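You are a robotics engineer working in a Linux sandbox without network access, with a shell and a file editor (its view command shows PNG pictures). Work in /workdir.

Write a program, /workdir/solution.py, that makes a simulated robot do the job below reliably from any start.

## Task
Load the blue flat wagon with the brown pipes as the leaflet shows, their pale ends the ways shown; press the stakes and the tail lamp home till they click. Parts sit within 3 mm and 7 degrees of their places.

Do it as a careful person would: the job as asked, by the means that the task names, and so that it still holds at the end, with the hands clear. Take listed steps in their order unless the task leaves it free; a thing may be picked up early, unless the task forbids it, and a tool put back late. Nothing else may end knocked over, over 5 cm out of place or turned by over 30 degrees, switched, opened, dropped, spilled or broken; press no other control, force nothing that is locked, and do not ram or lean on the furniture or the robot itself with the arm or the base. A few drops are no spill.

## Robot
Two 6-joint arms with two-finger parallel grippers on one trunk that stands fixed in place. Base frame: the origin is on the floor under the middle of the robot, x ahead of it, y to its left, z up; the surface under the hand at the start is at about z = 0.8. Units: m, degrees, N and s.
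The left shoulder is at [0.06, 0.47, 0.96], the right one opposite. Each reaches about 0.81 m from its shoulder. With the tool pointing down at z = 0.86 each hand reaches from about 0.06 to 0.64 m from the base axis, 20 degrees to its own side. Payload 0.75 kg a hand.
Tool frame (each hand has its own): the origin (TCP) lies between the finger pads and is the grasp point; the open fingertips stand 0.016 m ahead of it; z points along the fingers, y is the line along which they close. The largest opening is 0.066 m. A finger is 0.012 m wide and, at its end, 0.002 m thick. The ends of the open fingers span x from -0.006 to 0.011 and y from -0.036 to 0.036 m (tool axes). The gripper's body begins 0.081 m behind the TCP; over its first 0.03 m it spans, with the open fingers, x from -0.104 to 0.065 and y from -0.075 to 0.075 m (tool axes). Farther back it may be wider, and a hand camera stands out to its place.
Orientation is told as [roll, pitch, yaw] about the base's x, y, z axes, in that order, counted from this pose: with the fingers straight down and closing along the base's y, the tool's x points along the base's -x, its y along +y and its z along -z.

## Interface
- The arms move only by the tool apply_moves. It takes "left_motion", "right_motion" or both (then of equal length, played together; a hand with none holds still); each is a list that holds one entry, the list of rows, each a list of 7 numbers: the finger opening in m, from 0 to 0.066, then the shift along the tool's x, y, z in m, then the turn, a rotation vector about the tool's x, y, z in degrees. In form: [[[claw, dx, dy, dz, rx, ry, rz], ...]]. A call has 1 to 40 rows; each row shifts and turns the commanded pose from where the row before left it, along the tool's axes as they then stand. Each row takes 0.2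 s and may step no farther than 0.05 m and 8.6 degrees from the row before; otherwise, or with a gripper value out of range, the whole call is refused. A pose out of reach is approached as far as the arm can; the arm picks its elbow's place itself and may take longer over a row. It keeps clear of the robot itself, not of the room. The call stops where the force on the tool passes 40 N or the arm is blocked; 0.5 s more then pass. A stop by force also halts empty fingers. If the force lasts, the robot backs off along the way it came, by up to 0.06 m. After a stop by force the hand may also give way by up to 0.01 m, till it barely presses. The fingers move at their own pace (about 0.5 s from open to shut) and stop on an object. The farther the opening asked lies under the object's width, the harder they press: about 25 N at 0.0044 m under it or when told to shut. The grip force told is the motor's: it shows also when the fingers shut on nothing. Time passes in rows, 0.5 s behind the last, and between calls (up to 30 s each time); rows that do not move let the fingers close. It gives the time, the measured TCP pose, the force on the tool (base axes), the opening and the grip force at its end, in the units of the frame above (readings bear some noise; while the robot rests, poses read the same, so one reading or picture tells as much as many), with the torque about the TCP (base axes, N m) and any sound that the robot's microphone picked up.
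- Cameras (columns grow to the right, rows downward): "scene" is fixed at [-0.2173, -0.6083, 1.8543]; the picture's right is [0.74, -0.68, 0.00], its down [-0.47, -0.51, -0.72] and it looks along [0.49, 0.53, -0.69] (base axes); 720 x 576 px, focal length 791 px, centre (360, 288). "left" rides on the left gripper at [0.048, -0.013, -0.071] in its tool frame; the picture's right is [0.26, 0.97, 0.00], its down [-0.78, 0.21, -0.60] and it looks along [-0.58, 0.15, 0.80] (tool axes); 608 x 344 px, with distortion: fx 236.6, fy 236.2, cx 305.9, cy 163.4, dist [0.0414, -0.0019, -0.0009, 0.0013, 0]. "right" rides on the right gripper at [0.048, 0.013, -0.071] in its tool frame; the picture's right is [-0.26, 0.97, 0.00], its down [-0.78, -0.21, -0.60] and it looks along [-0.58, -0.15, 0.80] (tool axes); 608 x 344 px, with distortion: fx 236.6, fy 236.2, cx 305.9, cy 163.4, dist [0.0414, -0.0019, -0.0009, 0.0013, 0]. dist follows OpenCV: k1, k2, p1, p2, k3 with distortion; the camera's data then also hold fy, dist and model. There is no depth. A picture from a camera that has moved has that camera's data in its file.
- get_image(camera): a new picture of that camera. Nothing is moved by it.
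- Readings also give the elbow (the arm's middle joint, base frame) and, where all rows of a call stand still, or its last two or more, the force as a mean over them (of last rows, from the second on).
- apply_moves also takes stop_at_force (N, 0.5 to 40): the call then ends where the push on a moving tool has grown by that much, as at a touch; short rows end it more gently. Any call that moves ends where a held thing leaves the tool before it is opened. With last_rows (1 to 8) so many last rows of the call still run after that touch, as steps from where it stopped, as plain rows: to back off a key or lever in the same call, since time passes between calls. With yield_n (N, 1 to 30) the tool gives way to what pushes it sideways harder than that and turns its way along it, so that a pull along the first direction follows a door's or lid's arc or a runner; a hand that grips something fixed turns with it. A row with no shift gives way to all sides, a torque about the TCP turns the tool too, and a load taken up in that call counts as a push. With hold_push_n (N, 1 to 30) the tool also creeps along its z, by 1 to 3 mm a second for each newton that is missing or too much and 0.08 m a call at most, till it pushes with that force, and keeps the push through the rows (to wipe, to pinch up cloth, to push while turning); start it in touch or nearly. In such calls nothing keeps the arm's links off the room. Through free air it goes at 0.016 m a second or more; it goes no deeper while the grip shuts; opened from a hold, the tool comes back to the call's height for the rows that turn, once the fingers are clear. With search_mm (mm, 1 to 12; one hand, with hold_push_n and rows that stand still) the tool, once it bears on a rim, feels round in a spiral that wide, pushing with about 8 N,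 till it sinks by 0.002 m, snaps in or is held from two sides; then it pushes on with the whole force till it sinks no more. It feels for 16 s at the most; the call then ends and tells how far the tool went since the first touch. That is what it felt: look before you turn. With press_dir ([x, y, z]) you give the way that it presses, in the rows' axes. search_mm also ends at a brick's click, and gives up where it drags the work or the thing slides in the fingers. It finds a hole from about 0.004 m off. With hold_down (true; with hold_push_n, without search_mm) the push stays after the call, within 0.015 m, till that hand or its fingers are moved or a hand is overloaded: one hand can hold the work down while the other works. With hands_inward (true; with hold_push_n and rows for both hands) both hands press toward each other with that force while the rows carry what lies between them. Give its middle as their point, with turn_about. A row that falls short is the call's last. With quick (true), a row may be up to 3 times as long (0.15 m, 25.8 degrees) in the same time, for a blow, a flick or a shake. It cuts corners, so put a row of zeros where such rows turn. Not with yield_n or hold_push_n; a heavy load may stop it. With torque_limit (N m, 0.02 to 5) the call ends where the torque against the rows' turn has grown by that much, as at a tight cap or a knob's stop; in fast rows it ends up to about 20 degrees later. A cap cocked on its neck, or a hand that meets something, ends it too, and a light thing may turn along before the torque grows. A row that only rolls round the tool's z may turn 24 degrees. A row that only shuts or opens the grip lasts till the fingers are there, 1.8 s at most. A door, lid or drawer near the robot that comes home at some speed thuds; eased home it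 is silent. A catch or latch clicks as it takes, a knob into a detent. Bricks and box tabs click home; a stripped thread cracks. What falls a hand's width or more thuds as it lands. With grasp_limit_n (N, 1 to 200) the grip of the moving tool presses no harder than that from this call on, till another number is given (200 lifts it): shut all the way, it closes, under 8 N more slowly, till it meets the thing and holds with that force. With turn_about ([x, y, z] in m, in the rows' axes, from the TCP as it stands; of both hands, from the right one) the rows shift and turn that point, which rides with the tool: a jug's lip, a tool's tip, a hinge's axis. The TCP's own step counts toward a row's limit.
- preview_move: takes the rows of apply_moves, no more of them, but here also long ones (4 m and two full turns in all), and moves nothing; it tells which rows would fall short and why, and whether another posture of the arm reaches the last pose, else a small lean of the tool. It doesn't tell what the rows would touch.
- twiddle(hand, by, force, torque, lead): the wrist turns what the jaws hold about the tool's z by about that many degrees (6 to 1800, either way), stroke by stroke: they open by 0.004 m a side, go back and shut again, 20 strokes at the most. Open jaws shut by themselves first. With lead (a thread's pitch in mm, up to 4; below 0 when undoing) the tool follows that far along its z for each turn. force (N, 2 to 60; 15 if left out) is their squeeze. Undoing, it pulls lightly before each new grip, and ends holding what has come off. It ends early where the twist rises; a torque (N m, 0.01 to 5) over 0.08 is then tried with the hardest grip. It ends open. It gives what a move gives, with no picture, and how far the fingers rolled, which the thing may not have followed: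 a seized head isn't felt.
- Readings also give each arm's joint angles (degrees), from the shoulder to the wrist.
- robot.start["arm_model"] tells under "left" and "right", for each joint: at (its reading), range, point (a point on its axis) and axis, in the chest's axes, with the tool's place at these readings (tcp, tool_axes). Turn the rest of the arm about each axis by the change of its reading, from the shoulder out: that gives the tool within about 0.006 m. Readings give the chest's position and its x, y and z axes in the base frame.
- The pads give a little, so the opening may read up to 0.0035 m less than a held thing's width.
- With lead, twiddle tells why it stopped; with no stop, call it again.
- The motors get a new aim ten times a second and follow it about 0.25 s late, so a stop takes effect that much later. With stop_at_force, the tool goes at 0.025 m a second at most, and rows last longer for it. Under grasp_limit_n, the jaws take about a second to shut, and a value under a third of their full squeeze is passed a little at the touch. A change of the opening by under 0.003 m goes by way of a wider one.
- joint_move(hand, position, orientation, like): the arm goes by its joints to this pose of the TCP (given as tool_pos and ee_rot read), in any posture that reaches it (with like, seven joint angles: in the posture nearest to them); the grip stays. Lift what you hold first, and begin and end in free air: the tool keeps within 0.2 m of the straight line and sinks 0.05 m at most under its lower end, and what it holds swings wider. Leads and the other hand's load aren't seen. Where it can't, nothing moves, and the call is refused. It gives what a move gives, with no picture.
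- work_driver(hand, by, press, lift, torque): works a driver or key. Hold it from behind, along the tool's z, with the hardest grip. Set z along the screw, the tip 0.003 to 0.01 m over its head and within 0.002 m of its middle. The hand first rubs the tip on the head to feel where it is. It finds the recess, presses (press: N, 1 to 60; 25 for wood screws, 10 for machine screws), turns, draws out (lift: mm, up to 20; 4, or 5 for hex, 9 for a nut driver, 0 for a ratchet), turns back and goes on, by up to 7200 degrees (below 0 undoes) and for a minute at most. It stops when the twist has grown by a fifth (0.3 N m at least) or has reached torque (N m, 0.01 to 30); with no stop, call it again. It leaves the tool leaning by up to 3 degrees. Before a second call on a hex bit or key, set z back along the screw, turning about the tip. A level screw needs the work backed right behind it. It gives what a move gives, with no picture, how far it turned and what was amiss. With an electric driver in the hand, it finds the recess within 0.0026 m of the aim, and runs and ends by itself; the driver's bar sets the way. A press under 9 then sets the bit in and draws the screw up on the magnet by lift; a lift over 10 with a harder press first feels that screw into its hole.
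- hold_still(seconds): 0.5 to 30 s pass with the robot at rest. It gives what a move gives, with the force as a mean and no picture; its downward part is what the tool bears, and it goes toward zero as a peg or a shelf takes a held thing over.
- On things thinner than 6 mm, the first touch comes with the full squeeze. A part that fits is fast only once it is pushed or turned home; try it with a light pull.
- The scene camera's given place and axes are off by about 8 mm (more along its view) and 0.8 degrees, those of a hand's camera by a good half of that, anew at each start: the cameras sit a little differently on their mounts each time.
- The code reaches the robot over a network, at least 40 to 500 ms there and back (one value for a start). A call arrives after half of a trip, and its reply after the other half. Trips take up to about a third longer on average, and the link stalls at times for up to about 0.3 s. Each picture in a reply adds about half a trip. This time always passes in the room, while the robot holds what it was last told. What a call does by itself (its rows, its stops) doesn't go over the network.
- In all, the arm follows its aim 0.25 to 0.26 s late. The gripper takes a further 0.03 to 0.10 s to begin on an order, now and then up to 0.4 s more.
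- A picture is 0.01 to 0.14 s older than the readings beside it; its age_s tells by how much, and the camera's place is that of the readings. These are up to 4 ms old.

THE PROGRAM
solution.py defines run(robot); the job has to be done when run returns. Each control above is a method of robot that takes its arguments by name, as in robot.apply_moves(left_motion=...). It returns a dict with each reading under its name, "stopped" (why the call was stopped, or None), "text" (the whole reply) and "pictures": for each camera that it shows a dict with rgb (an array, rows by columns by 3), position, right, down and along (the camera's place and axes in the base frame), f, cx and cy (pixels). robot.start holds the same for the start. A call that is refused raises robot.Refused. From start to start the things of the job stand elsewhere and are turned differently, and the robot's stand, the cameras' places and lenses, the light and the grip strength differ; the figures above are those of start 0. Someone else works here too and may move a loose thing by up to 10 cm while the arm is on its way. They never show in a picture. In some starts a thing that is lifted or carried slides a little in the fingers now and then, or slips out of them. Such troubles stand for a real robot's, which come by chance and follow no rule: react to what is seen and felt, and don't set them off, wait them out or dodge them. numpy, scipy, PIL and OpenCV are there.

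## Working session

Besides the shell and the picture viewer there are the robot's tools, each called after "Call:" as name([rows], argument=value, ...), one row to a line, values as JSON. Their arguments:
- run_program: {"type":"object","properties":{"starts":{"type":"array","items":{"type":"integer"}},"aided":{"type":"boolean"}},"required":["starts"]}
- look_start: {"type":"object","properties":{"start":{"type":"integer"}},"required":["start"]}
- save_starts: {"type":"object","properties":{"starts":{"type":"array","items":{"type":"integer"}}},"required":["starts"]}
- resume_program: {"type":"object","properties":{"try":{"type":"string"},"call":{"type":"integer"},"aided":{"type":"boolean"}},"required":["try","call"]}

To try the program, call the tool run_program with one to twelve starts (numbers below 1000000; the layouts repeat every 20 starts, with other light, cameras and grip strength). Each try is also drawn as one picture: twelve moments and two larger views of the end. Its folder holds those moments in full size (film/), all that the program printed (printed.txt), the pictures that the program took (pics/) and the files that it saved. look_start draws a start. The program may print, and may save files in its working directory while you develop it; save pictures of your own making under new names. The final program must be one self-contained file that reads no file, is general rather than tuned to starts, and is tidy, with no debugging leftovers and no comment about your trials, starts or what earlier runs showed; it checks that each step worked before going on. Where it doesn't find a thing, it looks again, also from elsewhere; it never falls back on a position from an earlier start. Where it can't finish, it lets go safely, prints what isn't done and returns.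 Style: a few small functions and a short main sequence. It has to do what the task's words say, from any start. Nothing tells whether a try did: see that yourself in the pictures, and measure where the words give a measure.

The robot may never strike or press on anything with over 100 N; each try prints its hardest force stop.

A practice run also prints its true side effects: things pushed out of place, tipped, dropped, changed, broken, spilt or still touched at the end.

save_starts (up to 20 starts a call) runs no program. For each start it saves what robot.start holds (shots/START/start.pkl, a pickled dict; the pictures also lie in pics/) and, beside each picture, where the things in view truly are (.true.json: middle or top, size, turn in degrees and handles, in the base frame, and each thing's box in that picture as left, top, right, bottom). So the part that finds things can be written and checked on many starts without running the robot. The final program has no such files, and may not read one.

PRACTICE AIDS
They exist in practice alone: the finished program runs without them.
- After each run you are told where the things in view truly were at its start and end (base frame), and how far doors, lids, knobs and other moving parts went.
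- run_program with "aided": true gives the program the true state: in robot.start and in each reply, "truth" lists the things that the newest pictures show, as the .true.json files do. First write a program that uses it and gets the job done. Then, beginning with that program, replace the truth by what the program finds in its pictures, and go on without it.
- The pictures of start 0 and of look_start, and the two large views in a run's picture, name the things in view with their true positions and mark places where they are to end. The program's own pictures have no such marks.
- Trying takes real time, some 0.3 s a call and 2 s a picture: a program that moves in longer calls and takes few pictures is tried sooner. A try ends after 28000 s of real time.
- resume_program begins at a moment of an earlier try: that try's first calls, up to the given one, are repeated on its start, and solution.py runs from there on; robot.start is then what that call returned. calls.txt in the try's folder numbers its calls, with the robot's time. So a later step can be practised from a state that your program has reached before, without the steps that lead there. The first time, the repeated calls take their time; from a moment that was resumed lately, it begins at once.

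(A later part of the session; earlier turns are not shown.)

```bash
cd /workdir; cat src/i_handle.py
```

```text
# ---------------------------------------------------------------- taking and placing

IN_PADS, GENTLE = np.array([1, 0, 1, 0, 1, 0]), 6


def glide(arm, *tools, step=4.0, touching=False):
    """Takes the tool through poses along straight lines."""
    legs = [straight(arm, start, end, step) for start, end in zip((arm.tool(), *tools), tools)]
    arm.follow(np.vstack(legs), touching)


def is_holding(arm, kind):
    return kind.width - 4.5 < arm.width < kind.width + 7 and arm.opening == 0


def watch(arm, part, tool, narrow, solids):
    """A picture of a part from near the place where the fingers go in."""
    travelling, view, options = arm.opening, copy.deepcopy(arm.last_view), []
    for opening, back, lift in itertools.product((WIDE_OPEN, narrow), (90, 60, 32), (0, 35, 80)):
        view.q, view.width = arm.solve(shift(z=lift) @ tool @ shift(z=-back)), opening
        if not np.isnan(view.q[0]) and min(clearance(arm, view.q, solids + part.solids(), width)
                                           for width in (opening, travelling)) > 5:
            arm.locate(view)
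            options.append((part.edges(view, solids, np.eye(4))[1] - 0.004 * (lift + abs(back - 80)), view.q, opening))
    if not options:
        return look_at(arm, part.pose[:3, 3], (150, 190, 230), solids + part.solids())
    _, q, opening = max(options, key=lambda option: option[0])
    travel(arm, q, solids + part.solids())
    arm.grip(opening)
    return arm.look()


def take(bench, move):
    """Looks at the part from close by and grips it."""
    arm, kind, solids = move.arm, move.part.kind, bench.solids(move.part)
    part = Part(kind, move.source)
    view = watch(arm, part, part.pose @ inv(move.hold), move.opening, solids)
    fit = fit_resting([view], part, (2.5, 2.5, 0.7, 0.7, 0.7, 2.5), solids)
    note("before", kind.name, (fit.pose - part.pose)[:3, 3], fit.share, fit.seen)  # DBG
    note("overlay", view.number, kind.name, fit.pose, None)  # DBG
    if fit.share < 0.4 and not part.is_on_wagon():
        bench.loose.remove(move.part)
        raise Setback(f"the {kind.name} is not where it was")
    part.pose = move.part.pose = fit.pose
    if part.pose[:3, 0] @ move.source[:3, 0] < 0:
        raise Setback("the pipe lies the other way round")
    tool = part.pose @ inv(move.hold)
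    arm.grip(move.opening)
    travel(arm, arm.solve(tool @ shift(z=-APPROACH)), solids + part.solids(), 8)
    bench.loose.remove(move.part)
    if not close_on(arm, tool, GENTLE if move.is_askew else FULL_SQUEEZE) or not is_holding(arm, kind):
        release(arm, part)
        raise Setback(f"the fingers did not get the {kind.name}")
    offset = untwist(inv(arm.tool() @ PADS) @ part.pose @ inv(move.hold) @ PADS)
    arm.hold = squared(kind, PADS @ twist([offset * IN_PADS]) @ inv(PADS) @ move.hold)[0]
    arm.load = Part(kind, arm.hold)
    if kind is PIPE:
        arm.grip(0)


def close_on(arm, tool, squeeze):
    """Brings the pads to their place and shuts them, unless something is in the way."""
    glide(arm, tool @ shift(z=-26), tool @ shift(z=-1.5))
    for attempt in range(5):
        left = norm(((arm.tool() - tool) @ PADS)[:3, 3])
        if left > (np.inf, 8, 6, 5, 4)[attempt]:
            note("blocked", left, arm.force)  # DBG
            return False
        if left < 1.2 or attempt == 4:
            break
        glide(arm, tool, touching=left > 3)
    arm.grip(0, squeeze)
    note("gripped", arm.width, (arm.tool() @ PADS - tool @ PADS)[:3, 3], arm.force)  # DBG
    return True


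def lift(arm, part, solids):
    """Lifts the load clear; from the board it is first drawn away from what it could catch on."""
    tool, things = arm.tool(), [solid for solid in solids if solid not in GROUND]
    balls = np.vstack([arm.load.balls(), Part(part.kind, inv(tool) @ part.pose).balls()])
    gap = (distance(moved(shift(z=(8, 24, 40)) @ tool, balls[:, :3]), things) - balls[:, 3]).min()
    if gap > 9 or part.is_on_wagon() or part.pose[2, 0] > 0.5:
        return glide(arm, shift(z=part.rise()) @ tool, step=6)
    pads = shift(*(tool @ PADS)[:3, 3])
    changes = np.linspace(0, 1, 1200)[:, None] * (18, 22, 0, 0, 0, 16) * CHANCE.normal(size=(1200, 6))
    tools = np.stack([shift(z=height) @ pads @ twist(share * changes) @ inv(pads) @ tool
                      for share, height in ((0.2, 5), (0.6, 7), (1, 8), (1, 22), (1, 36), (1, 50))], 1)
    q = arm.solve(tools)
    usable = ~np.isnan(q).any((1, 2)) | ~changes.any(1)
    changes, tools, (centres, radii) = changes[usable], tools[usable], arm.body(np.nan_to_num(q[usable]), arm.width)
    hand_gaps = (distance(centres, solids, 60.0) - radii).min(2)
    load_gaps = (distance(moved(tools, balls[:, :3]), things) - balls[:, 3]).min(2)
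    costs = (np.exp(1 - hand_gaps / 2).sum(1) + np.exp(1.5 - load_gaps / 3.5) @ (0, 0.1, 0.3, 1, 1, 1)
             + norm(changes) / 40)
    note("way out", changes[costs.argmin()], costs.min(), costs[0], hand_gaps[costs.argmin()], load_gaps[costs.argmin()])  # DBG
    best = costs.argmin()
    if load_gaps[best, 3:].min() < 1:
        glide(arm, shift(z=-7) @ tools[best, 2], step=3, touching=True)
        release(arm, part)
        raise Setback(f"the {part.kind.name} could only be drawn aside")
    glide(arm, *tools[best, [0, 2, 5]], step=3, touching=True)


def release(arm, part):
    """Takes the pressure off, opens the fingers and backs away."""
    glide(arm, arm.tool(), touching=True)
    arm.grip(max(part.opening(), arm.width + 6))
    arm.load = None
    glide(arm, arm.tool() @ shift(z=-APPROACH))


def see_load(arm, view, solids):
    """Fits the load's pose in the fingers, allowing that it may have slid."""
    kind, tool = arm.load.kind, arm.tool(view.q)
    arm.locate(view, [arm.side])

    def fit_from(along, across, turn, spread):
        pose = tool @ PADS @ spin("y", turn) @ inv(PADS) @ arm.hold @ shift(along, 0, across)
        return fit_part([view], Part(kind, pose), tool @ PADS, spread, solids)

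    fit = fit_from(0, 0, 0, (1, 0.3, 1, 0.4, 0.4 if kind is LAMP else 1.5, 0.4))
    slides = list(itertools.product((0, -7, 7), (0, -6, 6), (0, -10, 10)))
    if fit.share < 0.45:
        slides += itertools.product((-39, -31, -23, -15, 15, 23, 31, 39), [0], (0, -10, 10))
    slid = max((fit_from(*slide, (3, 0.3, 3, 0.4, 6, 0.4)) for slide in slides), key=lambda fit: fit.merit + fit.support)
    show = lambda f: untwist(inv(PADS) @ inv(tool) @ f.pose @ inv(arm.hold) @ PADS)[::2]  # DBG
    note("inhand", show(fit), fit.share, fit.support, fit.merit, "slid", show(slid), slid.share, slid.support, slid.merit)  # DBG
    if min(slid.merit - fit.merit, slid.support - fit.support) > 6 and slid.share > 0.36:
        fit, arm.hold = slid, inv(tool) @ slid.pose
    arm.load.pose = inv(tool) @ fit.pose
    arm.locate(view)
    return Part(kind, fit.pose)


def see_wagon(bench, view, solids):
    """Where the wagon seems to be in a picture that also shows further solids."""
    stakes = [other for other in bench.loaded if other.kind is STAKE]
    fit = fit_wagon(view, bench.solids() + solids, (1, 1, 1, 0.3, 0.3, 0.3), blurs=FINE, stakes=stakes)
    note("local", untwist(fit.pose), fit.support, fit.share)  # DBG
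    return fit.pose


def fitting(bench, arm, target):
    """The target, turned as suits the way that the load sits in the fingers."""
    (cost,), (pose,) = reach_costs(arm, target, bench.solids(), arm.load.pose[None], 2.5, 0.4 * JOINT_RESERVE)
    if cost >= OUT_OF_REACH:
        raise Setback(f"the {target.kind.name} does not sit right in the fingers")
    return Part(target.kind, pose)


def sight(bench, arm, target):
    """Sees the load in the fingers; returns the pose that a target seems to have from here."""
    if not is_holding(arm, arm.load.kind):
        raise Setback(f"the {arm.load.kind.name} has slipped out of the fingers")
    view, hold = arm.look(), arm.hold
    held = see_load(arm, view, bench.solids())
    if arm.hold is not hold:
        fitting(bench, arm, target)
    wagon = see_wagon(bench, view, held.solids())
    note("overlay", view.number, held.kind.name, held.pose, wagon)  # DBG
    return wagon @ target.pose


def miss(arm, goal):
    """How far the load is from a pose, with the height taken at its higher end."""
    ends = arm.load.kind.balls[[0, -1], :3]
    offsets = moved(arm.tool() @ arm.load.pose, ends) - moved(goal, ends)
    return np.r_[offsets[:, :2].mean(0), offsets[:, 2].max()]


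def lower(arm, goal, *heights, step=2.0, touching=True):
    glide(arm, *[shift(z=height) @ goal @ inv(arm.load.pose) for height in heights], step=step, touching=touching)
    note("lower", heights, miss(arm, goal), arm.force)  # DBG
    return miss(arm, goal)


def rub(arm, goal, height):
    """Rubs the load in small circles over what it has caught on, so that it drops in where it can."""
    radii, angles = np.linspace(0.6, 1.8, 36), np.linspace(0, 1080, 36)
    offsets = shift(*(radii[:, None] * spin("z", angles)[:, :3, 0] + height * Z).T)
    arm.follow(arm.solve(offsets @ goal @ inv(arm.load.pose)), touching=True)
    return lower(arm, goal, height)


def feed_in(arm, aim, gate, seat):
    """Lowers the load past the height where it meets a hole or a pin, trying a little aside where it catches.

    `aim` sights the pose it is to get; `seat` takes it the rest of the way and tells whether it is home.
    """
    goal, left = aim(), np.zeros(3)
    for attempt in range(12):
        lower(arm, goal, gate + 7, step=3, touching=False)
        x, y, yaw = CHANCE.normal(size=3) * np.clip(0.25 * (attempt - 1), 0, 0.8) - np.clip(left, -2, 2) * (0.5, 0.5, 0)
        goal = aim()
        goal = shift(*goal[:3, 3] + (x, y, 0)) @ spin("z", 0.5 * yaw) @ shift(*-goal[:3, 3]) @ goal
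        left = lower(arm, goal, gate + 4, gate - 8, step=1.2)
        height = left[2]
        if height > gate - 3.5 and attempt > 1 and arm.load.kind is not STAKE:
            height = rub(arm, goal, gate - 8)[2]
        if height < gate - 3.5 and seat(arm, goal):
            return
    raise Setback(f"the {arm.load.kind.name} does not go in")


def set_down(arm, goal):
    return lower(arm, goal, 3, -2)[2] < 4


def press_home(arm, goal):
    for height in (-1, -4, -7, -11):
        if not arm.has_clicked and miss(arm, goal)[2] < 7.5:
            lower(arm, goal, height)
    return arm.has_clicked


def slide(arm, length):
    """Moves a pipe along its grooves until the readings show that it has gone that far."""
    goal = aim = shift(y=length, z=0.7) @ arm.tool()
    for attempt in range(5):
        left = ((goal - arm.tool()) @ PADS)[1, 3]
        if abs(left) < 0.5:
            break
        aim = shift(y=np.clip(left, -1.5, 1.5) * (attempt > 0)) @ aim
        glide(arm, aim, step=1.5, touching=True)
        note("slide", length, ((goal - arm.tool()) @ PADS)[:3, 3], arm.force)  # DBG


def lay_pipe(bench, arm, target):
    lower(arm, sight(bench, arm, target), 20, step=3, touching=False)
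    goal = sight(bench, arm, target)
    if lower(arm, goal, 6)[2] < 9:
        lower(arm, goal, -0.5)
    if miss(arm, goal)[2] > 17:
        raise Setback("the pipe does not go in")
    slide(arm, -miss(arm, goal)[1])


def put(bench, arm, target):
    """Puts the load down and lets go of it."""
    target, arm.has_clicked = fitting(bench, arm, target), False
    travel(arm, arm.solve(shift(z=target.rise()) @ target.pose @ inv(arm.load.pose)), bench.solids())
    if not target.is_on_wagon():
        lower(arm, target.pose, 10, -0.5)
    elif target.kind is PIPE:
        lay_pipe(bench, arm, target)
    elif target.kind is SADDLE:
        feed_in(arm, lambda: sight(bench, arm, target), STAKE_TOP + 4 - target.pose[2, 3], set_down)
    else:
        feed_in(arm, lambda: sight(bench, arm, target), SOCKET_TOP - DECK - 0.5, press_home)
    release(arm, target)


def let_go(bench, arm):
    """Lets go of the load just above a free place on the board, however it sits in the fingers."""
    balls = np.vstack([arm.load.balls(), (3.5, 0, 10, 7)])
    spots = [spot.pose[:2, 3] for spot in layovers(SADDLE, bench.solids() + bench.clutter)] or [(-130, -30)]
    tools = shift(*np.transpose(spots), 1 + (balls[:, 2] + balls[:, 3]).max())[:, None] @ headings(PIPE)[::6] @ spin("y", 180)
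    tools = tools.reshape(-1, 4, 4)
    q = arm.solve(tools, JOINT_RESERVE)
    gaps = clearance(arm, np.nan_to_num(q), [solid for solid in bench.solids() if solid not in GROUND])
    tool = tools[np.where(np.isnan(q[:, 0]), -np.inf, gaps).argmax()]
    travel(arm, arm.solve(shift(z=30) @ tool), bench.solids())
    glide(arm, tool, touching=True)
    release(arm, arm.load)


def check_spot(bench, move):
    """Makes sure that nothing has come to lie where a part is to be put down on the board."""
    arm, spot = move.arm, move.target
    colours = ColourMap(look_at(arm, spot.pose[:3, 3], (190, 230), bench.solids()), arm.tint, bench.solids())
    points = moved(spot.pose, spot.kind.skin)
    names = ["brown", "yellow", "red"] + ["wood"] * int(distance(points, GROUND[1:]).min() > 5)
    points = points[distance(points, move.part.solids()) > 25]
    covered = sum(evidence([colours], name, points) for name in names) > 0.5
    note("spot", covered.sum(), len(points))  # DBG
    if covered.sum() > 8:
        bench.clutter += spot.solids()
        bench.loose = [part for part in bench.loose if norm((part.pose - spot.pose)[:3, 3]) > 160]
        raise Setback(f"something lies where the {spot.kind.name} was to be put down")


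def inspect(bench, arm, target):
    """A part as a steep picture shows it, or None if neither arm sees it at its place."""
    is_pipe = target.kind is PIPE
    point, lengths = moved(target.pose, 50 * is_pipe * X[None])[0], (150, 190)

    def effort(viewer):
        return steepest_viewpoint(viewer, point, lengths, bench.solids() + target.solids())[0] + 8 * (viewer is not arm)

    for viewer in sorted(bench.arms, key=effort):
        with contextlib.suppress(Setback):
            bench.make_room(viewer, target.solids())
            view = look_at(viewer, point, lengths, bench.solids() + target.solids())
            held = Part(STAKE, viewer.tool() @ viewer.load.pose).solids() if viewer.load else []
            wagon = see_wagon(bench, view, target.solids() + held)
            solids = [solid.at(wagon) for solid in bench.solids()] + held
            fit = fit_resting([view], Part(target.kind, wagon @ target.pose), (2, 2.5, 1, 1, 1, 2), solids, range(-24, 25, 6))
            note("inspect", viewer.name, target.kind.name, (inv(wagon) @ fit.pose - target.pose)[:3, 3], (inv(wagon) @ fit.pose - target.pose)[:3, 0] * 57, fit.share, fit.seen)  # DBG
            note("overlay", view.number, target.kind.name, fit.pose, wagon)  # DBG
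            if fit.share > 0.35 and fit.seen > 0.25:
                return Part(target.kind, inv(wagon) @ fit.pose)
    return None
```

```bash
cd /workdir; cat src/d_scene.py src/e_parts.py
```

```text
# ---------------------------------------------------------------- the wagon and its surroundings

BOARD_HEIGHT = 814.0
DECK, SOCKET_TOP, STAKE_TOP = 51.4, 63.0, 132.0
SOCKETS = [(-38, -42), (38, -42), (38, 42), (-38, 42)]
PIN = (0, -99)
BOARD = ((-188, 99), (-314, 560))
CRADLES = [(-162 + 47 * number, -224) for number in range(6)]
LEAFLET = Solid(shift(-19, 342, 128) @ spin("y", 30) @ shift(x=2), (4, 213, 151))
WAGON = [box((-44.5, 44.5), (-111, 111), (36, DECK)), box((-36, 36), (-124, 124), (0, 46)),
         *[post(x, y, 7, DECK, SOCKET_TOP) for x, y in SOCKETS],
         *[box((-32, 32), (y - 6, y + 6), (DECK, 57)) for y in (-42, 42)],
         *[box((-7, 7), (y - 6, y + 6), (DECK, 63)) for y in (-42, 42)],
         post(*PIN, 2, DECK, 63)]
GROUND = [box((-230, 900), (-900, 900), (-100, 0)),
          *[box((x - 13, x + 13), (y + d - 4, y + d + 4), (0, 10)) for x, y in CRADLES for d in (-42, 42)]]
FIXTURES = [*GROUND, LEAFLET, box((10, 130), (135, 550), (0, 160)),
            *[box((s * 44, s * 57), (-21, 21), (0, 48)) for s in (-1, 1)],
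            *[box((-34, 34), (s * 124, s * 134), (0, 52)) for s in (-1, 1)],
            post(121, -231, 9, 0, 205), box((110, 130), (-300, -215), (170, 205)),
            box((100, 128), (-240, -162), (0, 6)), box((108, 138), (-222, -156), (0, 66)),
            box((-115, 5), (-480, -338), (0, 75)),
            box((160, 230), (-110, 150), (0, 110))]
GRID_STEP = 3.0
GRID = np.stack(np.meshgrid(np.arange(-186, 150, GRID_STEP), np.arange(-330, 560, GRID_STEP), 0), -1)[:, :, 0]
OPEN_GROUND = GRID[distance(GRID + 5 * Z, FIXTURES + WAGON) > 0]


def wagon_outline():
    edges = [circle((*PIN, 52.2), 8, RED)]
    for s in (-1, 1):
        for low, high in ((-105, -55), (-30, 30), (55, 105)):
            edges += [line((s * 41.4, low, DECK), (s * 41.4, high, DECK), s * X, BLUE, 12),
                      line((s * 44.5, low, DECK), (s * 44.5, high, DECK), -s * X, BLUE, 12)]
        edges += [line((-40, s * 108, DECK), (40, s * 108, DECK), s * Y, BLUE, 18),
                  line((-40, s * 111, DECK), (40, s * 111, DECK), -s * Y, BLUE, 18)]
    for x, y in SOCKETS:
        edges += [circle((x, y, SOCKET_TOP), 4.2, DARK), circle((x, y, SOCKET_TOP), 7.5, BLUE)]
    edges += [line((-40, y, DECK), (40, y, DECK), Y, SEAM, 12) for y in range(-100, 101, 10)
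              if abs(y) != 40]
    return np.vstack(edges)


WAGON_OUTLINE = wagon_outline()


def fit_wagon(view, solids, spread, guess=np.eye(4), blurs=COARSE, stakes=()):
    points = moved(guess, WAGON_OUTLINE[:, :3])
    steep = unit(view.pose[:3, 3] - points)[:, 2] > 0.25
    edges = [WAGON_OUTLINE[steep & view.sees(points, [solid.at(guess) for solid in solids])]]
    edges += [stake.edges(view, solids, np.eye(4))[0] for stake in stakes]
    return Fit([(view, np.vstack(edges))], guess, spread, blurs)


def search_wagon(view, centre, reach):
    """Fits the wagon, which may be anywhere within `reach` of a point."""
    colour = view.logarithm()
    colour -= np.median(colour[view.free > 0], 0)
    lit = view.free * (view.rgb.max(2) > 35)
    blue = cv2.GaussianBlur(np.clip((colour[..., 2] - colour[..., 0] - 0.15) / 0.3, 0, 1) * lit, (0, 0), 1.5)
    red = cv2.GaussianBlur(np.clip((colour[..., 0] - colour[..., 1] - 0.4) / 0.3, 0, 1) * lit, (0, 0), 1.5)
    frame = [(x, y, 59) for x in range(-40, 41, 10) for y in (-42, 42)]
    frame += [(x, y, DECK) for x in (-43, 43) for y in range(-100, 101, 25)]
    frame += [(x, y, DECK) for x in (-30, 0, 30) for y in (-110, 110)]
    planks = [(x, y, DECK) for x in (-25, 0, 25) for y in (-90, -65, -20, 0, 20, 65, 90)]
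    span = np.arange(-reach, reach + 1, 6)
    x, y, z, yaw = combinations(centre[0] + span, centre[1] + span, (-20, 0, 20), np.arange(-12, 13, 4))
    poses = shift(x, y, z) @ spin("z", yaw)
    poses = poses[sample(blue, view.project(moved(poses, np.array(frame[6:12])))).mean(1) > 0.15]
    if not len(poses):
        return None
    score = sum(weight * sample(image, view.project(moved(poses, np.array(points))), cv2.BORDER_CONSTANT).mean(1)
                for image, points, weight in ((blue, frame, 1), (blue, planks, -1), (red, [(*PIN, 53)], 0.15)))
    fits = []
    for guess in poses[np.argsort(-score)[:6]]:
        for tilt in ((0, 0), (5, 0), (-5, 0), (0, 5), (0, -5)):
            fit = fit_wagon(view, (), (20, 20, 20, 5, 5, 5), guess @ shift(z=DECK) @ twist((0, 0, 0, *tilt, 0)) @ shift(z=-DECK))
            fits.append(fit_wagon(view, (), (20, 20, 20, 5, 5, 5), fit.pose, FINE))
    best = max(fits, key=lambda fit: fit.support * fit.share)
    note("search", untwist(best.pose), best.support, best.share, score.max())  # DBG
    return best if best.support > 60 and best.share > 0.35 else None



# ---------------------------------------------------------------- the parts (long axis: x)

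UPRIGHT = spin("y", -90)
PADS = shift(3.5, 0, 8)
ROLLS, HALF_TURN = spin("x", np.arange(0, 360, 12)), spin("z", np.array([0, 180]))
# The top of half a saddle, as x and z from its middle: hump, groove and shoulder.
SADDLE_TOP = np.array([(0, 6), (4.4, 6), (19, -3.2), (31, 5.5)])
SADDLE_SIDE, RING_TOP, RING_RADIUS, RING_HOLE = 6.9, 5.8, 7.5, 4.5


def rod(radius, start, end):
    return post(0, 0, radius, start, end).at(spin("y", 90))


def rod_outline(eye, radius, start, end, look, ends=(-1, 1), spacing=3.0):
    """The silhouette of a cylinder round the x axis."""
    facing = np.degrees(np.arctan2(eye[2], eye[1]))
    grazing = np.degrees(np.arccos(min(radius / (norm(eye[1:]) + 1e-9), 1)))
    edges = [line(start * X + radius * out, end * X + radius * out, -out, look, int((end - start) / spacing))
             for out in spin("x", facing + np.array([-grazing, grazing]))[:, :3, 1]]
    for side in ends:
        out = spin("x", np.arange(0, 360, 15))[:, :3, 1]
        rim = (start if side < 0 else end) * X + radius * out
        on_silhouette = (((eye - rim) * out).sum(1) > 0) != (side * (eye - rim)[:, 0] > 0)
        edges.append(edge(rim, np.cross(X, out), -out - side * X, look)[on_silhouette])
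    return np.vstack(edges)


def stake_outline(eye):
    return np.vstack([rod_outline(eye, 3.7, -39, 39, YELLOW, (), 2),
                      rod_outline(eye, 3.4, -39.8, 39.8, YELLOW, spacing=100)])


def rod_seam(eye, radius, x, inward, look):
    """The side of a ring round the x axis that faces the eye."""
    out = spin("x", np.degrees(np.arctan2(eye[2], eye[1])) + np.arange(-56, 57, 8))[:, :3, 1]
    return edge(x * X + radius * out, np.cross(X, out), inward, look)


def pipe_outline(eye):
    return np.vstack([rod_outline(eye, 10.45, -75, 60, BROWN, (-1,), 4),
                      rod_outline(eye, 12.6, 62, 75, WOOD, (1,)), rod_seam(eye, 12.6, 62, X, PALE)])


def lamp_outline(eye):
    edges = [rod_outline(eye, 6.85, -12, -3, RED, (-1,), 1.5), rod_outline(eye, 6.85, 5, 7, RED, (1,), 1.5)]
    if abs(eye[0]) < 2.5 * norm(eye[1:]):
        edges += [rod_seam(eye, 6.9, -3, -X, RED), rod_seam(eye, 6.9, 5, X, RED)]
    if eye[0] < 0.6 * norm(eye[1:]):
        edges.append(rod_outline(eye, 3.2, 10, 12, RED, (1,), 1.5))
    return np.vstack(edges)


def saddle_outline(eye):
    edges, is_above = [], eye[2] > 0
    for end, s in itertools.product((-1, 1), repeat=2):
        is_top = (s * eye[1] < SADDLE_SIDE) == is_above
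        profile = SADDLE_TOP if is_top else [(0, -6), (31, -6)]
        inward = unit(np.array([0, -s * abs(eye[2]), (1 - 2 * is_top) * abs(eye[1])]))
        edges += [line((end * x0, SADDLE_SIDE * s, z0), (end * x1, SADDLE_SIDE * s, z1), inward, WOOD,
                       int((x1 - x0) / 2.4)) for (x0, z0), (x1, z1) in zip(profile, profile[1:])]
    for end in (-1, 1):
        rim = circle((38 * end, 0, 0), RING_RADIUS, WOOD, 24)
        is_top = (((eye - rim[:, :3]) * rim[:, 6:9]).sum(1) > 0) == is_above
        rim[:, 2], rim[:, 8] = np.where(is_top, RING_TOP, -6), 0.3 - 0.6 * is_top
        edges.append(rim[abs(rim[:, 0]) > 34])
        if abs(eye[1]) < 2 * abs(eye[2]):
            edges.append(circle((38 * end, 0, RING_TOP if is_above else -6), RING_HOLE, np.negative(WOOD), 24))
        else:
            edges.append(line((45.5 * end, 0, -6), (45.5 * end, 0, RING_TOP), -end * X, WOOD, 6))
    return np.vstack(edges)


def rod_skin(radius, start, end):
    x, angle = combinations(np.linspace(start, end, int((end - start) / 6) + 2), np.radians(np.arange(0, 360, 36)))
    return np.c_[x, radius * np.cos(angle), radius * np.sin(angle)]


def saddle_skin():
    x, side, level = combinations(np.arange(-45, 46, 2.5), (-1, 1), (0, 0.5, 1))
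    half = np.where(abs(x) < 35, SADDLE_SIDE, np.sqrt(np.maximum(RING_RADIUS ** 2 - (abs(x) - 38) ** 2, 0)))
    return np.c_[x, side * half, level * (np.interp(abs(x), *SADDLE_TOP.T) + 6) - 6]


def marks(colour, weight, xs, ys=0, zs=0):
    """Points of a part that have a colour, or with a weight below zero have not."""
    return colour, weight, np.stack(combinations(xs, ys, zs), -1)


def balls(xs, radius):
    return np.stack(combinations(xs, 0, 0, radius), -1)


def holds(places, leans, depths):
    """Poses of a part in the tool frame, with one of its places between the pads."""
    place, lean, depth = combinations(places, leans, depths)
    return shift(3.5, 0, depth) @ spin("y", lean) @ shift(x=-place)


@dataclass(eq=False)
class Kind:
    name: str
    count: int
    width: float
    solids: list
    balls: np.ndarray
    skin: np.ndarray
    outline: object
    colours: list
    rests: list          # how it stands or lies on a level place, the usual way first
    turns: np.ndarray    # the turns that leave it as it is
    holds: np.ndarray


STAKE = Kind("stake", 4, 8, [rod(4, -40, 40)], balls(np.linspace(-36, 36, 13), 4),
             rod_skin(4, -40, 40), stake_outline,
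             [marks("yellow", 1, range(-24, 37, 10)), marks("yellow", -0.5, (-10, 20), (-9, 9))],
             [shift(z=40) @ UPRIGHT, shift(z=4)], (HALF_TURN[:, None] @ ROLLS).reshape(-1, 4, 4),
             holds((0, 12, 24), np.arange(34, 147, 7), (8, 16.5)))
PIPE = Kind("pipe", 6, 21, [rod(10.5, -75, 62), rod(12.7, 62, 75)],
            np.vstack([balls(np.linspace(-66, 54, 13), 10.5), balls(65, 13)]),
            np.vstack([rod_skin(10.7, -75, 62), rod_skin(12.7, 62, 75)]), pipe_outline,
            [marks("brown", 0.8, range(-68, 58, 18), (-5, 5)), marks("brown", -0.5, (-55, -20, 20, 50), (-18, 18)),
             marks("brown", -0.3, (-84, 71)), marks("wood", 0.2, 69, (-6, 0, 6)), marks("wood", -0.15, -82, (-6, 0, 6))],
            [shift(z=16), shift(z=11.5)], ROLLS,
            holds((-66, -58, -25, -12, 0, 12, 25, 50), np.r_[-50:51:10, 130:231:10], (8, 12)))
SADDLE = Kind("saddle", 4, 14.5, [box((-31, 31), (-7, 7), (-6, -3)), box((-9, 9), (-7, 7), (-6, 4)),
                                *[post(x, 0, 7, -6, RING_TOP) for x in (-38, 38)]],
              balls(np.linspace(-39, 39, 11), 6), saddle_skin(), saddle_outline,
              [marks("wood", 0.8, range(-28, 29, 8), (-3, 3), 1), marks("wood", 0.2, (-38, 38), (-5.5, 5.5), 1),
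               marks("wood", -0.6, (-30, -10, 10, 30), (-14, 14)), marks("wood", -0.3, (-52, 52))],
              [shift(z=6)], HALF_TURN, holds(0, np.arange(120, 241, 5), (11.5, 13, 14.5)))
LAMP = Kind("lamp", 1, 14, [rod(7, -12, 7), rod(5.5, 7, 9), rod(3.5, 9, 12)], balls((-5, 4), 7), rod_skin(7, -12, 7),
            lamp_outline, [marks("red", 1, (7, 9), (-3, 3), (-3, 3)), marks("red", -0.6, 8, (-13, 13), (-13, 13))],
            [shift(z=12) @ UPRIGHT, shift(z=7)], ROLLS, holds(-1, np.arange(34, 147, 7), (8, 10.5)))
KINDS = (STAKE, PIPE, SADDLE, LAMP)
REVERSED = shift(x=-13) @ spin("z", 180)  # a pipe the other way round, its brown part in the same place


@dataclass(eq=False)
class Part:
    kind: Kind
    pose: np.ndarray

    def solids(self):
        return [solid.at(self.pose) for solid in self.kind.solids]

    def balls(self):
        return np.c_[moved(self.pose, self.kind.balls[:, :3]), self.kind.balls[:, 3]]

    def is_on_wagon(self):
        x, y, z = self.pose[:3, 3]
        return abs(x) < 50 and abs(y) < 125 and z > DECK

    def roll(self):
        """How far a saddle is rolled over from upright."""
        return np.degrees(np.arctan2(abs(self.pose[2, 1]), self.pose[2, 2])) * (self.kind is SADDLE)

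    def width(self):
        return 12 if 45 < self.roll() < 135 else self.kind.width

    def rise(self):
        """How far it has to go straight up to come free."""
        between_stakes = self.is_on_wagon() and self.kind in (PIPE, SADDLE)
        return max(24.0, between_stakes * (STAKE_TOP + 18 - self.pose[2, 3]))

    def opening(self):
        return self.width() + (6 if self.is_on_wagon() or self.kind is SADDLE or self.pose[0, 3] > 80 else 9)

    def edges(self, view, solids, frame):
        """Its outline as a view shows it, in the axes of a frame, and the share that is not hidden."""
        edges = self.kind.outline((inv(self.pose) @ view.pose)[:3, 3])
        seen = view.sees(moved(self.pose, edges[:, :3]), solids + self.solids())
        edges, inside = edges[seen], inv(frame) @ self.pose
        edges[:, :3] = moved(inside, edges[:, :3])
        edges[:, 3:9] = (edges[:, 3:9].reshape(-1, 3) @ inside[:3, :3].T).reshape(-1, 6)
        return edges, seen.mean()


def fit_part(views, part, frame, spread, solids, blurs=COARSE):
    """Fits a part whose pose is as doubtful as `spread` in the axes of `frame`."""
    inside, pose = inv(frame) @ part.pose, frame
    for schedule in (blurs, FINE):
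        edges, seen = zip(*[Part(part.kind, pose @ inside).edges(view, solids, pose) for view in views])
        fit = Fit(zip(views, edges), frame, spread, schedule, pose)
        pose = fit.pose
    fit.pose, fit.seen = pose @ inside, max(seen)
    return fit


def fit_resting(views, part, spread, solids, slides=(0,), may_have_fallen=False):
    """Fits a part at rest, which may be propped up, a pipe reversed or farther along, a saddle rolled over."""
    guesses = [(part.pose, 0)]
    if part.kind is PIPE:
        guesses = [(part.pose @ shift(x=x) @ turn, doubt) for turn, doubt in ((np.eye(4), 0), (REVERSED, 3)) for x in slides]
    if part.kind is SADDLE and may_have_fallen:
        guesses += [(shift(z=rise) @ part.pose @ spin("x", roll), 6) for roll, rise in ((90, 1.5), (-90, 1.5), (180, 0))]
    fits = [(fit_part(views, Part(part.kind, guess), shift(*guess[:3, 3]), spread, solids), doubt) for guess, doubt in guesses]
    note("rolls", [fit.merit for fit, _ in fits], [fit.share for fit, _ in fits]) if part.kind is SADDLE and may_have_fallen else None  # DBG
    fit = max(fits, key=lambda pair: pair[0].merit - pair[1])[0]
    freedom = (6, 6, 6, 10, 10, 10) if may_have_fallen else (6, 6, 6, 5, 5, 5)
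    propped = fit_part(views, Part(part.kind, fit.pose), shift(*fit.pose[:3, 3]), freedom, solids)
    note("propped", part.kind.name, untwist(inv(fit.pose) @ propped.pose), propped.merit - fit.merit, propped.support - fit.support) if propped.merit > fit.merit + 3 else None  # DBG
    return propped if min(propped.merit - fit.merit, propped.support - fit.support) > 6 else fit


def likeness(maps, kind, poses):
    return sum(weight * evidence(maps, colour, moved(poses, points)).mean(-1)
               for colour, weight, points in kind.colours)


def board_tint(views):
    """The board's colour in one camera, from its brightest and greyest pixels."""
    points = np.stack(combinations(*[np.arange(*span, 8) for span in BOARD], 0), -1)
    colour = np.vstack([sample(view.logarithm(), view.project(points[view.sees(points, WAGON + [LEAFLET])]))
                        for view in views])
    tint = -np.diff(colour[colour.sum(1) > np.median(colour.sum(1))], axis=1)
    return np.median(tint[tint.sum(1) < np.percentile(tint.sum(1), 60)], 0)


def headings(kind):
    return spin("z", np.arange(0, 360 if kind in (PIPE, LAMP) else 180, 5))


def resting_points(solids, radius):
    """Where balls let down over each point of the grid come to rest."""
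    points = GRID.reshape(-1, 3) + 180 * Z
    falling = np.arange(len(points))
    while len(falling):
        gaps = distance(points[falling], solids) - radius
        falling = falling[gaps > 0.5]
        points[falling, 2] -= np.maximum(gaps[gaps > 0.5], 1.2)
    return points


def piled(maps, kind, solids):
    """Poses in which a part would lie on top of other things, wherever its colour shows."""
    along, radius = kind.balls[:, 0], kind.balls[0, 3]
    points = resting_points([solid for solid in solids if solid.extent[:2].max() > 6], radius)
    shows = np.max([evidence(maps, kind.colours[0][0], points + rise * Z) for rise in (0, 12, 24, 36)], 0)
    places = points[(shows > 0.3) & (points[:, 2] < STAKE_TOP + 15)] * (1, 1, 0)
    poses = (shift(*places.T)[:, None] @ headings(kind)).reshape(-1, 4, 4)
    cells = (moved(poses, kind.balls[:, :3]) - GRID[0, 0])[..., :2] / GRID_STEP
    under = sample(np.float32(points[:, 2].reshape(GRID.shape[:2])), cells)
    back, front = np.nonzero(np.outer(along < 0, along > 0))
    slopes = (under[:, front] - under[:, back]) / (along[front] - along[back])
    heights = under[:, back] - slopes * along[back]
    height, slope = (values[np.arange(len(poses)), heights.argmax(1)] for values in (heights, slopes))
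    poses = shift(z=height) @ poses @ spin("y", -np.degrees(np.arctan(slope)))
    return poses[(height > radius + 3) & (abs(slope) < 1.2)]


def on_ground(maps, kind, rest):
    """Poses in which a part rests on the board or in a cradle, wherever its colour shows."""
    colour, _, points = kind.colours[0]
    places = OPEN_GROUND[evidence(maps, colour, OPEN_GROUND + moved(rest, points).mean(0) * Z) > 0.3]
    poses = (shift(*places.T)[:, None] @ headings(kind)[:1 if rest[2, 0] > 0.5 else None] @ rest).reshape(-1, 4, 4)
    cradled = (norm((poses[:, None, :2, 3] - CRADLES) / (5, 35)).min(1) < 1) & (abs(poses[:, 0, 0]) < 0.15)
    return poses[cradled == (rest is kind.rests[0])] if kind is PIPE else poses


def candidates(maps, kind, solids, may_have_fallen):
    """Poses where the colours suit a kind of part, and a bonus for usual ones."""
    colour, _, points = kind.colours[0]
    groups = [(on_ground(maps, kind, rest), 0.15 * (rest[2, 0] > 0.5)) for rest in kind.rests]
    if may_have_fallen:
        groups.append((piled(maps, kind, solids), -0.04))
    poses, bonus = np.concatenate([poses for poses, _ in groups]), np.concatenate([np.full(len(a), b) for a, b in groups])
    for point in points[[2, -3]]:
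        shows = evidence(maps, colour, moved(poses, point[None])[:, 0]) > 0.15
        poses, bonus = poses[shows], bonus[shows]
    return poses, bonus


def search_parts(maps, kind, count, solids, may_have_fallen):
    """Up to `count` parts of a kind that the pictures show."""
    (poses, bonus), parts = candidates(maps, kind, solids, may_have_fallen), []
    slides = range(-70, 71, 7) if may_have_fallen else (0, -5, 5)
    for _ in range(count + 4):
        scores = likeness(maps, kind, poses) + bonus
        poses, bonus, scores = (values[scores > 0.4] for values in (poses, bonus, scores))
        if len(parts) == count or not len(poses):
            break
        part = Part(kind, poses[scores.argmax()])
        centres = part.balls()[:, :3]
        best = sorted(maps, key=lambda colours: -colours.clearness(centres, colours.view.project(centres)).sum())
        spread = (4, 4, 3, 3, 3, 5) if bonus[scores.argmax()] < 0 else (4, 4, 1, 0.5, 0.5, 5)
        fit = fit_resting([colours.view for colours in best[:3]], part, spread,
                          solids + [solid for other in parts for solid in other.solids()], slides, may_have_fallen)
        note("found", kind.name, fit.pose[:3, 3], fit.pose[:3, 0], Part(kind, fit.pose).roll(), scores.max(), fit.share, fit.seen)  # DBG
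        if fit.share > max(0.3, 1 - scores.max()) and fit.seen > 0.25:
            part.pose = fit.pose
            parts.append(part)
            for colours in maps:
                colours.erase(part.balls()[:, :3], part.balls()[:, 3])
        apart = distance(poses[:, :3, 3], part.solids()) > 5
        poses, bonus = poses[apart], bonus[apart]
    return parts
```

```bash
cd /workdir; cat src/b_vision.py; cat src/y_res.py; ls dev tools runs | head -150 | tr '\n' ' '
```

```text
# ---------------------------------------------------------------- fitting outlines to pictures

# How an edge shows: weights on the relative rise of red, green and blue towards the inside of
# the thing, and whether it is a thin dark line instead of a step.
BLUE = (-2, 0, 2, 0)
RED = (1.4, -1.4, 0, 0)
YELLOW = (0.4, 0.9, -1.3, 0)
BROWN = (2.6, -2, -0.6, 0)
WOOD = (2.2, 0.6, -1.5, 0)
PALE = (-2, 2.2, 0.2, 0)
DARK = (-0.67, -0.67, -0.67, 0)
SEAM = (2.8, 2.8, 2.8, 1)
COARSE = (5, 4, 3, 2, 2, 1.5, 1.2, 1, 0.8, 0.8)
FINE = (2, 1.5, 1.2, 1, 0.8, 0.8)


def edge(points, along, inward, look):
    columns = (points, along, inward, look)
    return np.hstack([np.broadcast_to(c, (len(points), np.shape(c)[-1])) for c in columns])


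def line(start, end, inward, look, count):
    start, end = np.array(start, float), np.array(end, float)
    points = start + (np.arange(count)[:, None] + 0.5) / count * (end - start)
    return edge(points, unit(end - start), inward, look)


def circle(centre, radius, look, count=20):
    out = spin("z", np.arange(count) * 360 / count)[:, :3, 0]
    return edge(centre + radius * out, np.cross(Z, out), -out, look)


class View:
    """A hand camera's picture, with the camera's pose and the pixels the fingers leave free."""

    def __init__(self, picture, q, width):
        self.lens = {key: picture[key] for key in ("f", "fy", "cx", "cy", "dist")}
        self.rgb, self.q, self.width = picture["rgb"], q, width
        self.free = np.ones(self.rgb.shape[:2], np.float32)
        self.pose = np.eye(4)

    def logarithm(self):
        return np.log(cv2.GaussianBlur(self.rgb.astype(np.float32), (0, 0), 0.5) + 12)

    def project(self, points):
        local = (points - self.pose[:3, 3]) @ self.pose[:3, :3]
        depth = np.maximum(local[..., 2], 1.0)
        x, y = local[..., 0] / depth, local[..., 1] / depth
        k1, k2, p1, p2, _ = self.lens["dist"]
        square = np.minimum(x * x + y * y, 4)
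        scale = 1 + k1 * square + k2 * square ** 2
        u = x * scale + 2 * p1 * x * y + p2 * (square + 2 * x * x)
        v = y * scale + 2 * p2 * x * y + p1 * (square + 2 * y * y)
        return np.stack([self.lens["cx"] + self.lens["f"] * u,
                         self.lens["cy"] + self.lens["fy"] * v], -1)

    def sees(self, points, solids=()):
        """Which points are in the picture and hidden neither by the fingers nor by solids."""
        seen = sample(self.free, self.project(points), cv2.BORDER_CONSTANT) > 0.99
        if solids and seen.any():
            to_eye = self.pose[:3, 3] - points[seen]
            steps = np.r_[1.5, 3:100:3, 100:300:8]
            steps = np.minimum(steps, norm(to_eye)[:, None])[..., None]
            rays = points[seen][:, None] + steps * unit(to_eye)[:, None]
            seen[seen] = distance(rays, solids, 1.0).min(1) > -0.7
        return seen


def sample(image, pixels, border=cv2.BORDER_REPLICATE):
    flat = np.clip(pixels.reshape(-1, 2), -1e4, 1e4).astype(np.float32)
    grid = np.pad(flat, ((0, 512 - len(flat) % 512), (0, 0))).reshape(-1, 512, 2)
    values = cv2.remap(image, grid, None, cv2.INTER_LINEAR, borderMode=border)
    return values.reshape(-1, *image.shape[2:])[:len(flat)].reshape(pixels.shape[:-1] + image.shape[2:])


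def trace(view, edges, pose):
    """Edge points in the picture: pixels, pixels per mm of shift, and the ways along and inward."""
    points = moved(pose, edges[:, :3])
    pixels = view.project(points)
    slope = np.stack([view.project(points + 0.01 * axis) - pixels for axis in pose[:3, :3].T], -1) * 100
    along = unit(np.einsum("nij,nj->ni", slope, edges[:, 3:6]))
    across = along[:, ::-1] * (-1, 1)
    return pixels, slope, along, across * np.sign(np.einsum("ni,nij,nj->n", across, slope, edges[:, 6:9]))[:, None]


def match(view, edges, pose, blur, thinning):
    """For each edge point: how far off the picture shows it, how clearly, and its derivatives."""
    pixels, slope, along, across = trace(view, edges, pose)
    offsets = np.arange(-int(3 * blur) - 4, int(3 * blur) + 4.1, 0.5)
    is_step = 1 - edges[:, 12:]
    path = pixels[:, None] + (offsets + thinning * is_step)[..., None] * across[:, None]
    colours = np.mean([sample(view.rgb, path + k * along[:, None]) for k in (-1.2, 0, 1.2)], 0) + 12
    rise = np.where(is_step[..., None], 6 * gaussian_filter1d(colours, 1.5, 1, order=1),
                    11 * gaussian_filter1d(colours, 1.7, 1, order=2))
    level = gaussian_filter1d(colours, 1.5, 1)
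    response = np.maximum(np.einsum("nmc,nc->nm", 2 * rise[:, 5:-5] / (level[:, :-10] + level[:, 10:]), edges[:, 9:12]), 0)
    before, here, after = response[:, :-2], response[:, 1:-1], response[:, 2:]
    is_peak = (here >= before) & (here > after)
    peaks = offsets[6:-6] + is_peak * 0.25 * (before - after) / np.minimum(before + after - 2 * here, -1e-9)
    votes = is_peak * np.minimum(here, 0.7) ** 2 * np.exp(-0.5 * (peaks / blur) ** 2)
    total = votes.sum(1)
    pull = np.einsum("ni,nij->nj", across, slope)
    jacobian = np.hstack([pull, np.radians(np.cross(edges[:, :3], pull)), is_step])
    return (votes * peaks).sum(1) / (total + 1e-9), total / (total + 0.15), jacobian


class Fit:
    """Moves outlines onto pictures, from a guess that may be off by `spread` in its own axes.

    Blur makes things look a little fatter or thinner than they are; that is fitted too.
    """

    def __init__(self, sights, guess, spread, blurs=COARSE, start=None):
        prior = np.diag(1 / np.square([*spread, 0.4]))
        sights = [(view, edges) for view, edges in sights if len(edges)]
        self.pose = guess if start is None else start
        self.support, self.share, self.thinning, information = 0.0, 0.0, 0.0, 0.0
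        for blur in blurs if sights else ():
            matches = [match(view, edges, self.pose, blur, self.thinning) for view, edges in sights]
            error, weight, jacobian = map(np.concatenate, zip(*matches))
            trust = weight / (1 + len(weight) / 25) / min(blur, 1) ** 2 * 4
            information = jacobian.T @ (jacobian * trust[:, None])
            drift = np.r_[untwist(inv(guess) @ self.pose), self.thinning]
            step = np.linalg.solve(information + prior, jacobian.T @ (trust * error) - prior @ drift)
            self.pose, self.thinning = self.pose @ twist(step[:6]), np.clip(self.thinning + step[6], -1.2, 1.2)
            self.support, self.share = weight.sum(), weight.mean()
        self.covariance = np.linalg.inv(information + prior)[:6, :6]
        # Edges that show count for a pose, those that fail to show count against it.
        self.merit = self.support - 0.3 * sum(len(edges) for _, edges in sights)


class ColourMap:
    """How much each pixel of a view looks like each material, and how far its ray goes."""

    def __init__(self, view, tint, solids):
        self.view = view
        red, yellow = np.moveaxis(-np.diff(view.logarithm()) - tint, -1, 0)
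        maps = {"yellow": np.clip((yellow - red - 0.18) / 0.2, 0, 1),
                "red": np.clip((red - yellow - 0.33) / 0.2, 0, 1)}
        maps["brown"] = np.clip((red - 0.7 * yellow - 0.06) / 0.08, 0, 1) * (1 - maps["red"])
        maps["wood"] = np.clip((red + yellow - 0.08) / 0.15, 0, 1) * np.clip(1 - sum(maps.values()), 0, 1)
        self.maps = {name: cv2.GaussianBlur(np.uint8(255 * image), (0, 0), 1) for name, image in maps.items()}
        lens, (rows, columns) = view.lens, view.free.shape
        matrix = np.array([(lens["f"], 0, lens["cx"]), (0, lens["fy"], lens["cy"]), (0, 0, 1)])
        pixels = np.stack(np.meshgrid(np.arange(1.5, columns, 4), np.arange(1.5, rows, 4)), -1)
        flat = cv2.undistortPoints(pixels.reshape(-1, 1, 2), matrix, np.array(lens["dist"]))[:, 0]
        rays, depth = unit(np.c_[flat, np.ones(len(flat))]) @ view.pose[:3, :3].T, np.zeros(len(flat))
        for _ in range(24):
            depth += distance(view.pose[:3, 3] + depth[:, None] * rays, solids, 50.0)
        self.depth = view.free * cv2.resize(depth.reshape(pixels.shape[:2]).astype(np.float32), (columns, rows))

    def clearness(self, points, pixels):
        span = norm(points - self.view.pose[:3, 3])
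        return (span < sample(self.depth, pixels) * 1.02) * np.minimum(200 / span, 1.2) ** 3

    def erase(self, centres, radii):
        sizes = self.view.lens["f"] * (radii + 1.5) / np.maximum((centres - self.view.pose[:3, 3]) @ self.view.pose[:3, 2], 50)
        for pixel, size in zip(np.clip(self.view.project(centres), -3e3, 3e3), sizes):
            for image in self.maps.values():
                cv2.circle(image, np.int32(pixel).tolist(), int(size) + 1, 0, -1)


def evidence(maps, colour, points):
    """How much points have a colour in the pictures that show them."""
    total, weights = 0.0, 0.06
    for colours in maps:
        pixels = colours.view.project(points)
        weight = colours.clearness(points, pixels)
        total, weights = total + weight * sample(colours.maps[colour], pixels) / 255, weights + weight
    return total / weights

CAL = {'left': {'errors': [-493.5899964913073, 269.89147634447204, 147.5790619210474, 1.354666400759064, 0.40977821454118857, -0.35311788877075145, -4.8452349015180465, -2.7482865745584206, -1.8331899561724367, -0.4260861192027647, 0.47362018092496144, 1.1308325323585433, -0.021270208460962746, 0.031345199469106744, 0.07333970290852602], 'mount': [[0.24976823891723743, -0.7798342601468253, -0.5739985657903989, 54.830381811352424], [0.9683024400959157, 0.19962685357218227, 0.1501316217096388, -10.123945125210284], [-0.0024922544968966286, -0.593302322626605, 0.8049758646278776, -78.54823988130524], [0.0, 0.0, 0.0, 1.0]], 'tint': [0.05956554412841797, 0.15454959869384766]}, 'right': {'errors': [-478.5493545021448, -661.7539284762305, 143.2500803442756, 0.6129525378726807, -0.4810875205637457, 0.3137667217490857, -2.078369786374439, 0.8953626901714573, 3.70594106515938, -0.20653330642647053, -0.36929430769141697, -0.33141699961673127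, 0.043369583232550565, -0.10119132654713008, 0.14823767844419364], 'mount': [[-0.26345388384213053, -0.7749859495161555, -0.5744465415868039, 52.08807830800079], [0.9646557837143259, -0.21509855406714415, -0.15222296470875704, 14.314010413723054], [-0.005591961641212698, -0.5942469100388881, 0.804263227975914, -76.61806605833928], [0.0, 0.0, 0.0, 1.0]], 'tint': [0.0980982780456543, 0.16192054748535156]}}

def resumed(robot):
    robot.start = dict(robot.start); pics = {}
    for name in ("left", "right"):
        r = robot.get_image(camera=name); pics.update(r["pictures"])
    robot.start.update(r); robot.start["pictures"] = pics
    bench = Bench(robot)
    for arm in bench.arms:
        for k, v in CAL[arm.name].items(): setattr(arm, k, np.array(v))
        arm.take_command(); arm.look()
    return bench

LAMP_AT = (-131.8, -31.3)
class Done(Exception): pass
def feed_in(arm, aim, gate, seat):
    goal = aim()
    for k, (x, y) in enumerate([(0, 0), (0, 0), (1.5, 0), (0, 1.5), (-1.5, 0), (0, -1.5), (1.5, 1.5), (-1.5, 1.5), (-1.5, -1.5), (1.5, -1.5), (-2.5, 0), (0, 2.5), (2.5, 0), (0, -2.5)]):
        lower(arm, goal, gate + 7, step=3, touching=False)
        goal = aim()
        a = lower(arm, shift(x, y) @ goal, gate + 4, gate - 0.5, step=1.2) + (x, y, 0)
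        b = lower(arm, shift(x, y) @ goal, gate - 8, step=1.2) + (x, y, 0)
        c = rub(arm, shift(x, y) @ goal, gate - 8) + (x, y, 0) if b[2] > gate - 3.5 else b
        print(x, y, a.round(1), b.round(1), c.round(1), arm.has_clicked, flush=True)
        if arm.has_clicked: raise Done
    raise Done
def run(robot):
    robot = Spy(robot)
    bench, steps = resumed(robot), leaflet()
    bench.loaded = steps[:-1]; bench.loose = [Part(LAMP, shift(*LAMP_AT, 12) @ UPRIGHT)]
    try: bring_home(bench, steps[-1])
    except Done: pass
dev: a1.py a2.py a3.py a4.py a5.py a6.py a7.py base.py d1.py d2.py d3.py d4.py d5.py d6.py d7.py d8.py e1.py e2.py e3.py f1.py f2.py g1.py g2.py g3.py g4.py g5.py g6.py g7.py j1.py j2.py j3.py j4.py j5.py k1.py k2.py k3.py kin.py l1.py l2.py l3.py l4.py lay.py lg.sh lib.py m1.py m2.py m3.py m4.py mkres.py mv.py n1.py ov.py ov2.py p1.py p2.py p3.py p4.py p5.py p6.py p7.py p8.py plot.py poses.pkl poses0.pkl poses1.pkl q1.py s1.py tr.py tr2.py trk0.py tt.py vis0.py  runs: 002_start2 003_start3 004_start19 004_start3 005_start3 006_start3 007_start0 007_start11 007_start13 007_start8 008_start0 008_start11 008_start13 008_start5 008_start8 009_start13 010_start3 011_start3 011_start4 012_start3 012_start4 013_start20 013_start21 013_start22 013_start23 013_start24 013_start26 013_start29 013_start31 013_start32 013_start33 014_start20 014_start21 014_start26 014_start30 015_start3 016_start3 017_start3 018_start40 018_start41 018_start46 018_start48 018_start49 018_start51 018_start52 018_start54 019_start60 019_start61 019_start66 019_start67 019_start68 019_start69 019_start70 019_start72 019_start73 019_start74 019_start79 020_start61 021_start69 022_start74 023_start61 024_start74 025_start74 026_start80 026_start81 026_start82 026_start86 026_start87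 026_start88 026_start89 026_start90 026_start92 026_start93 026_start94 026_start99 
```

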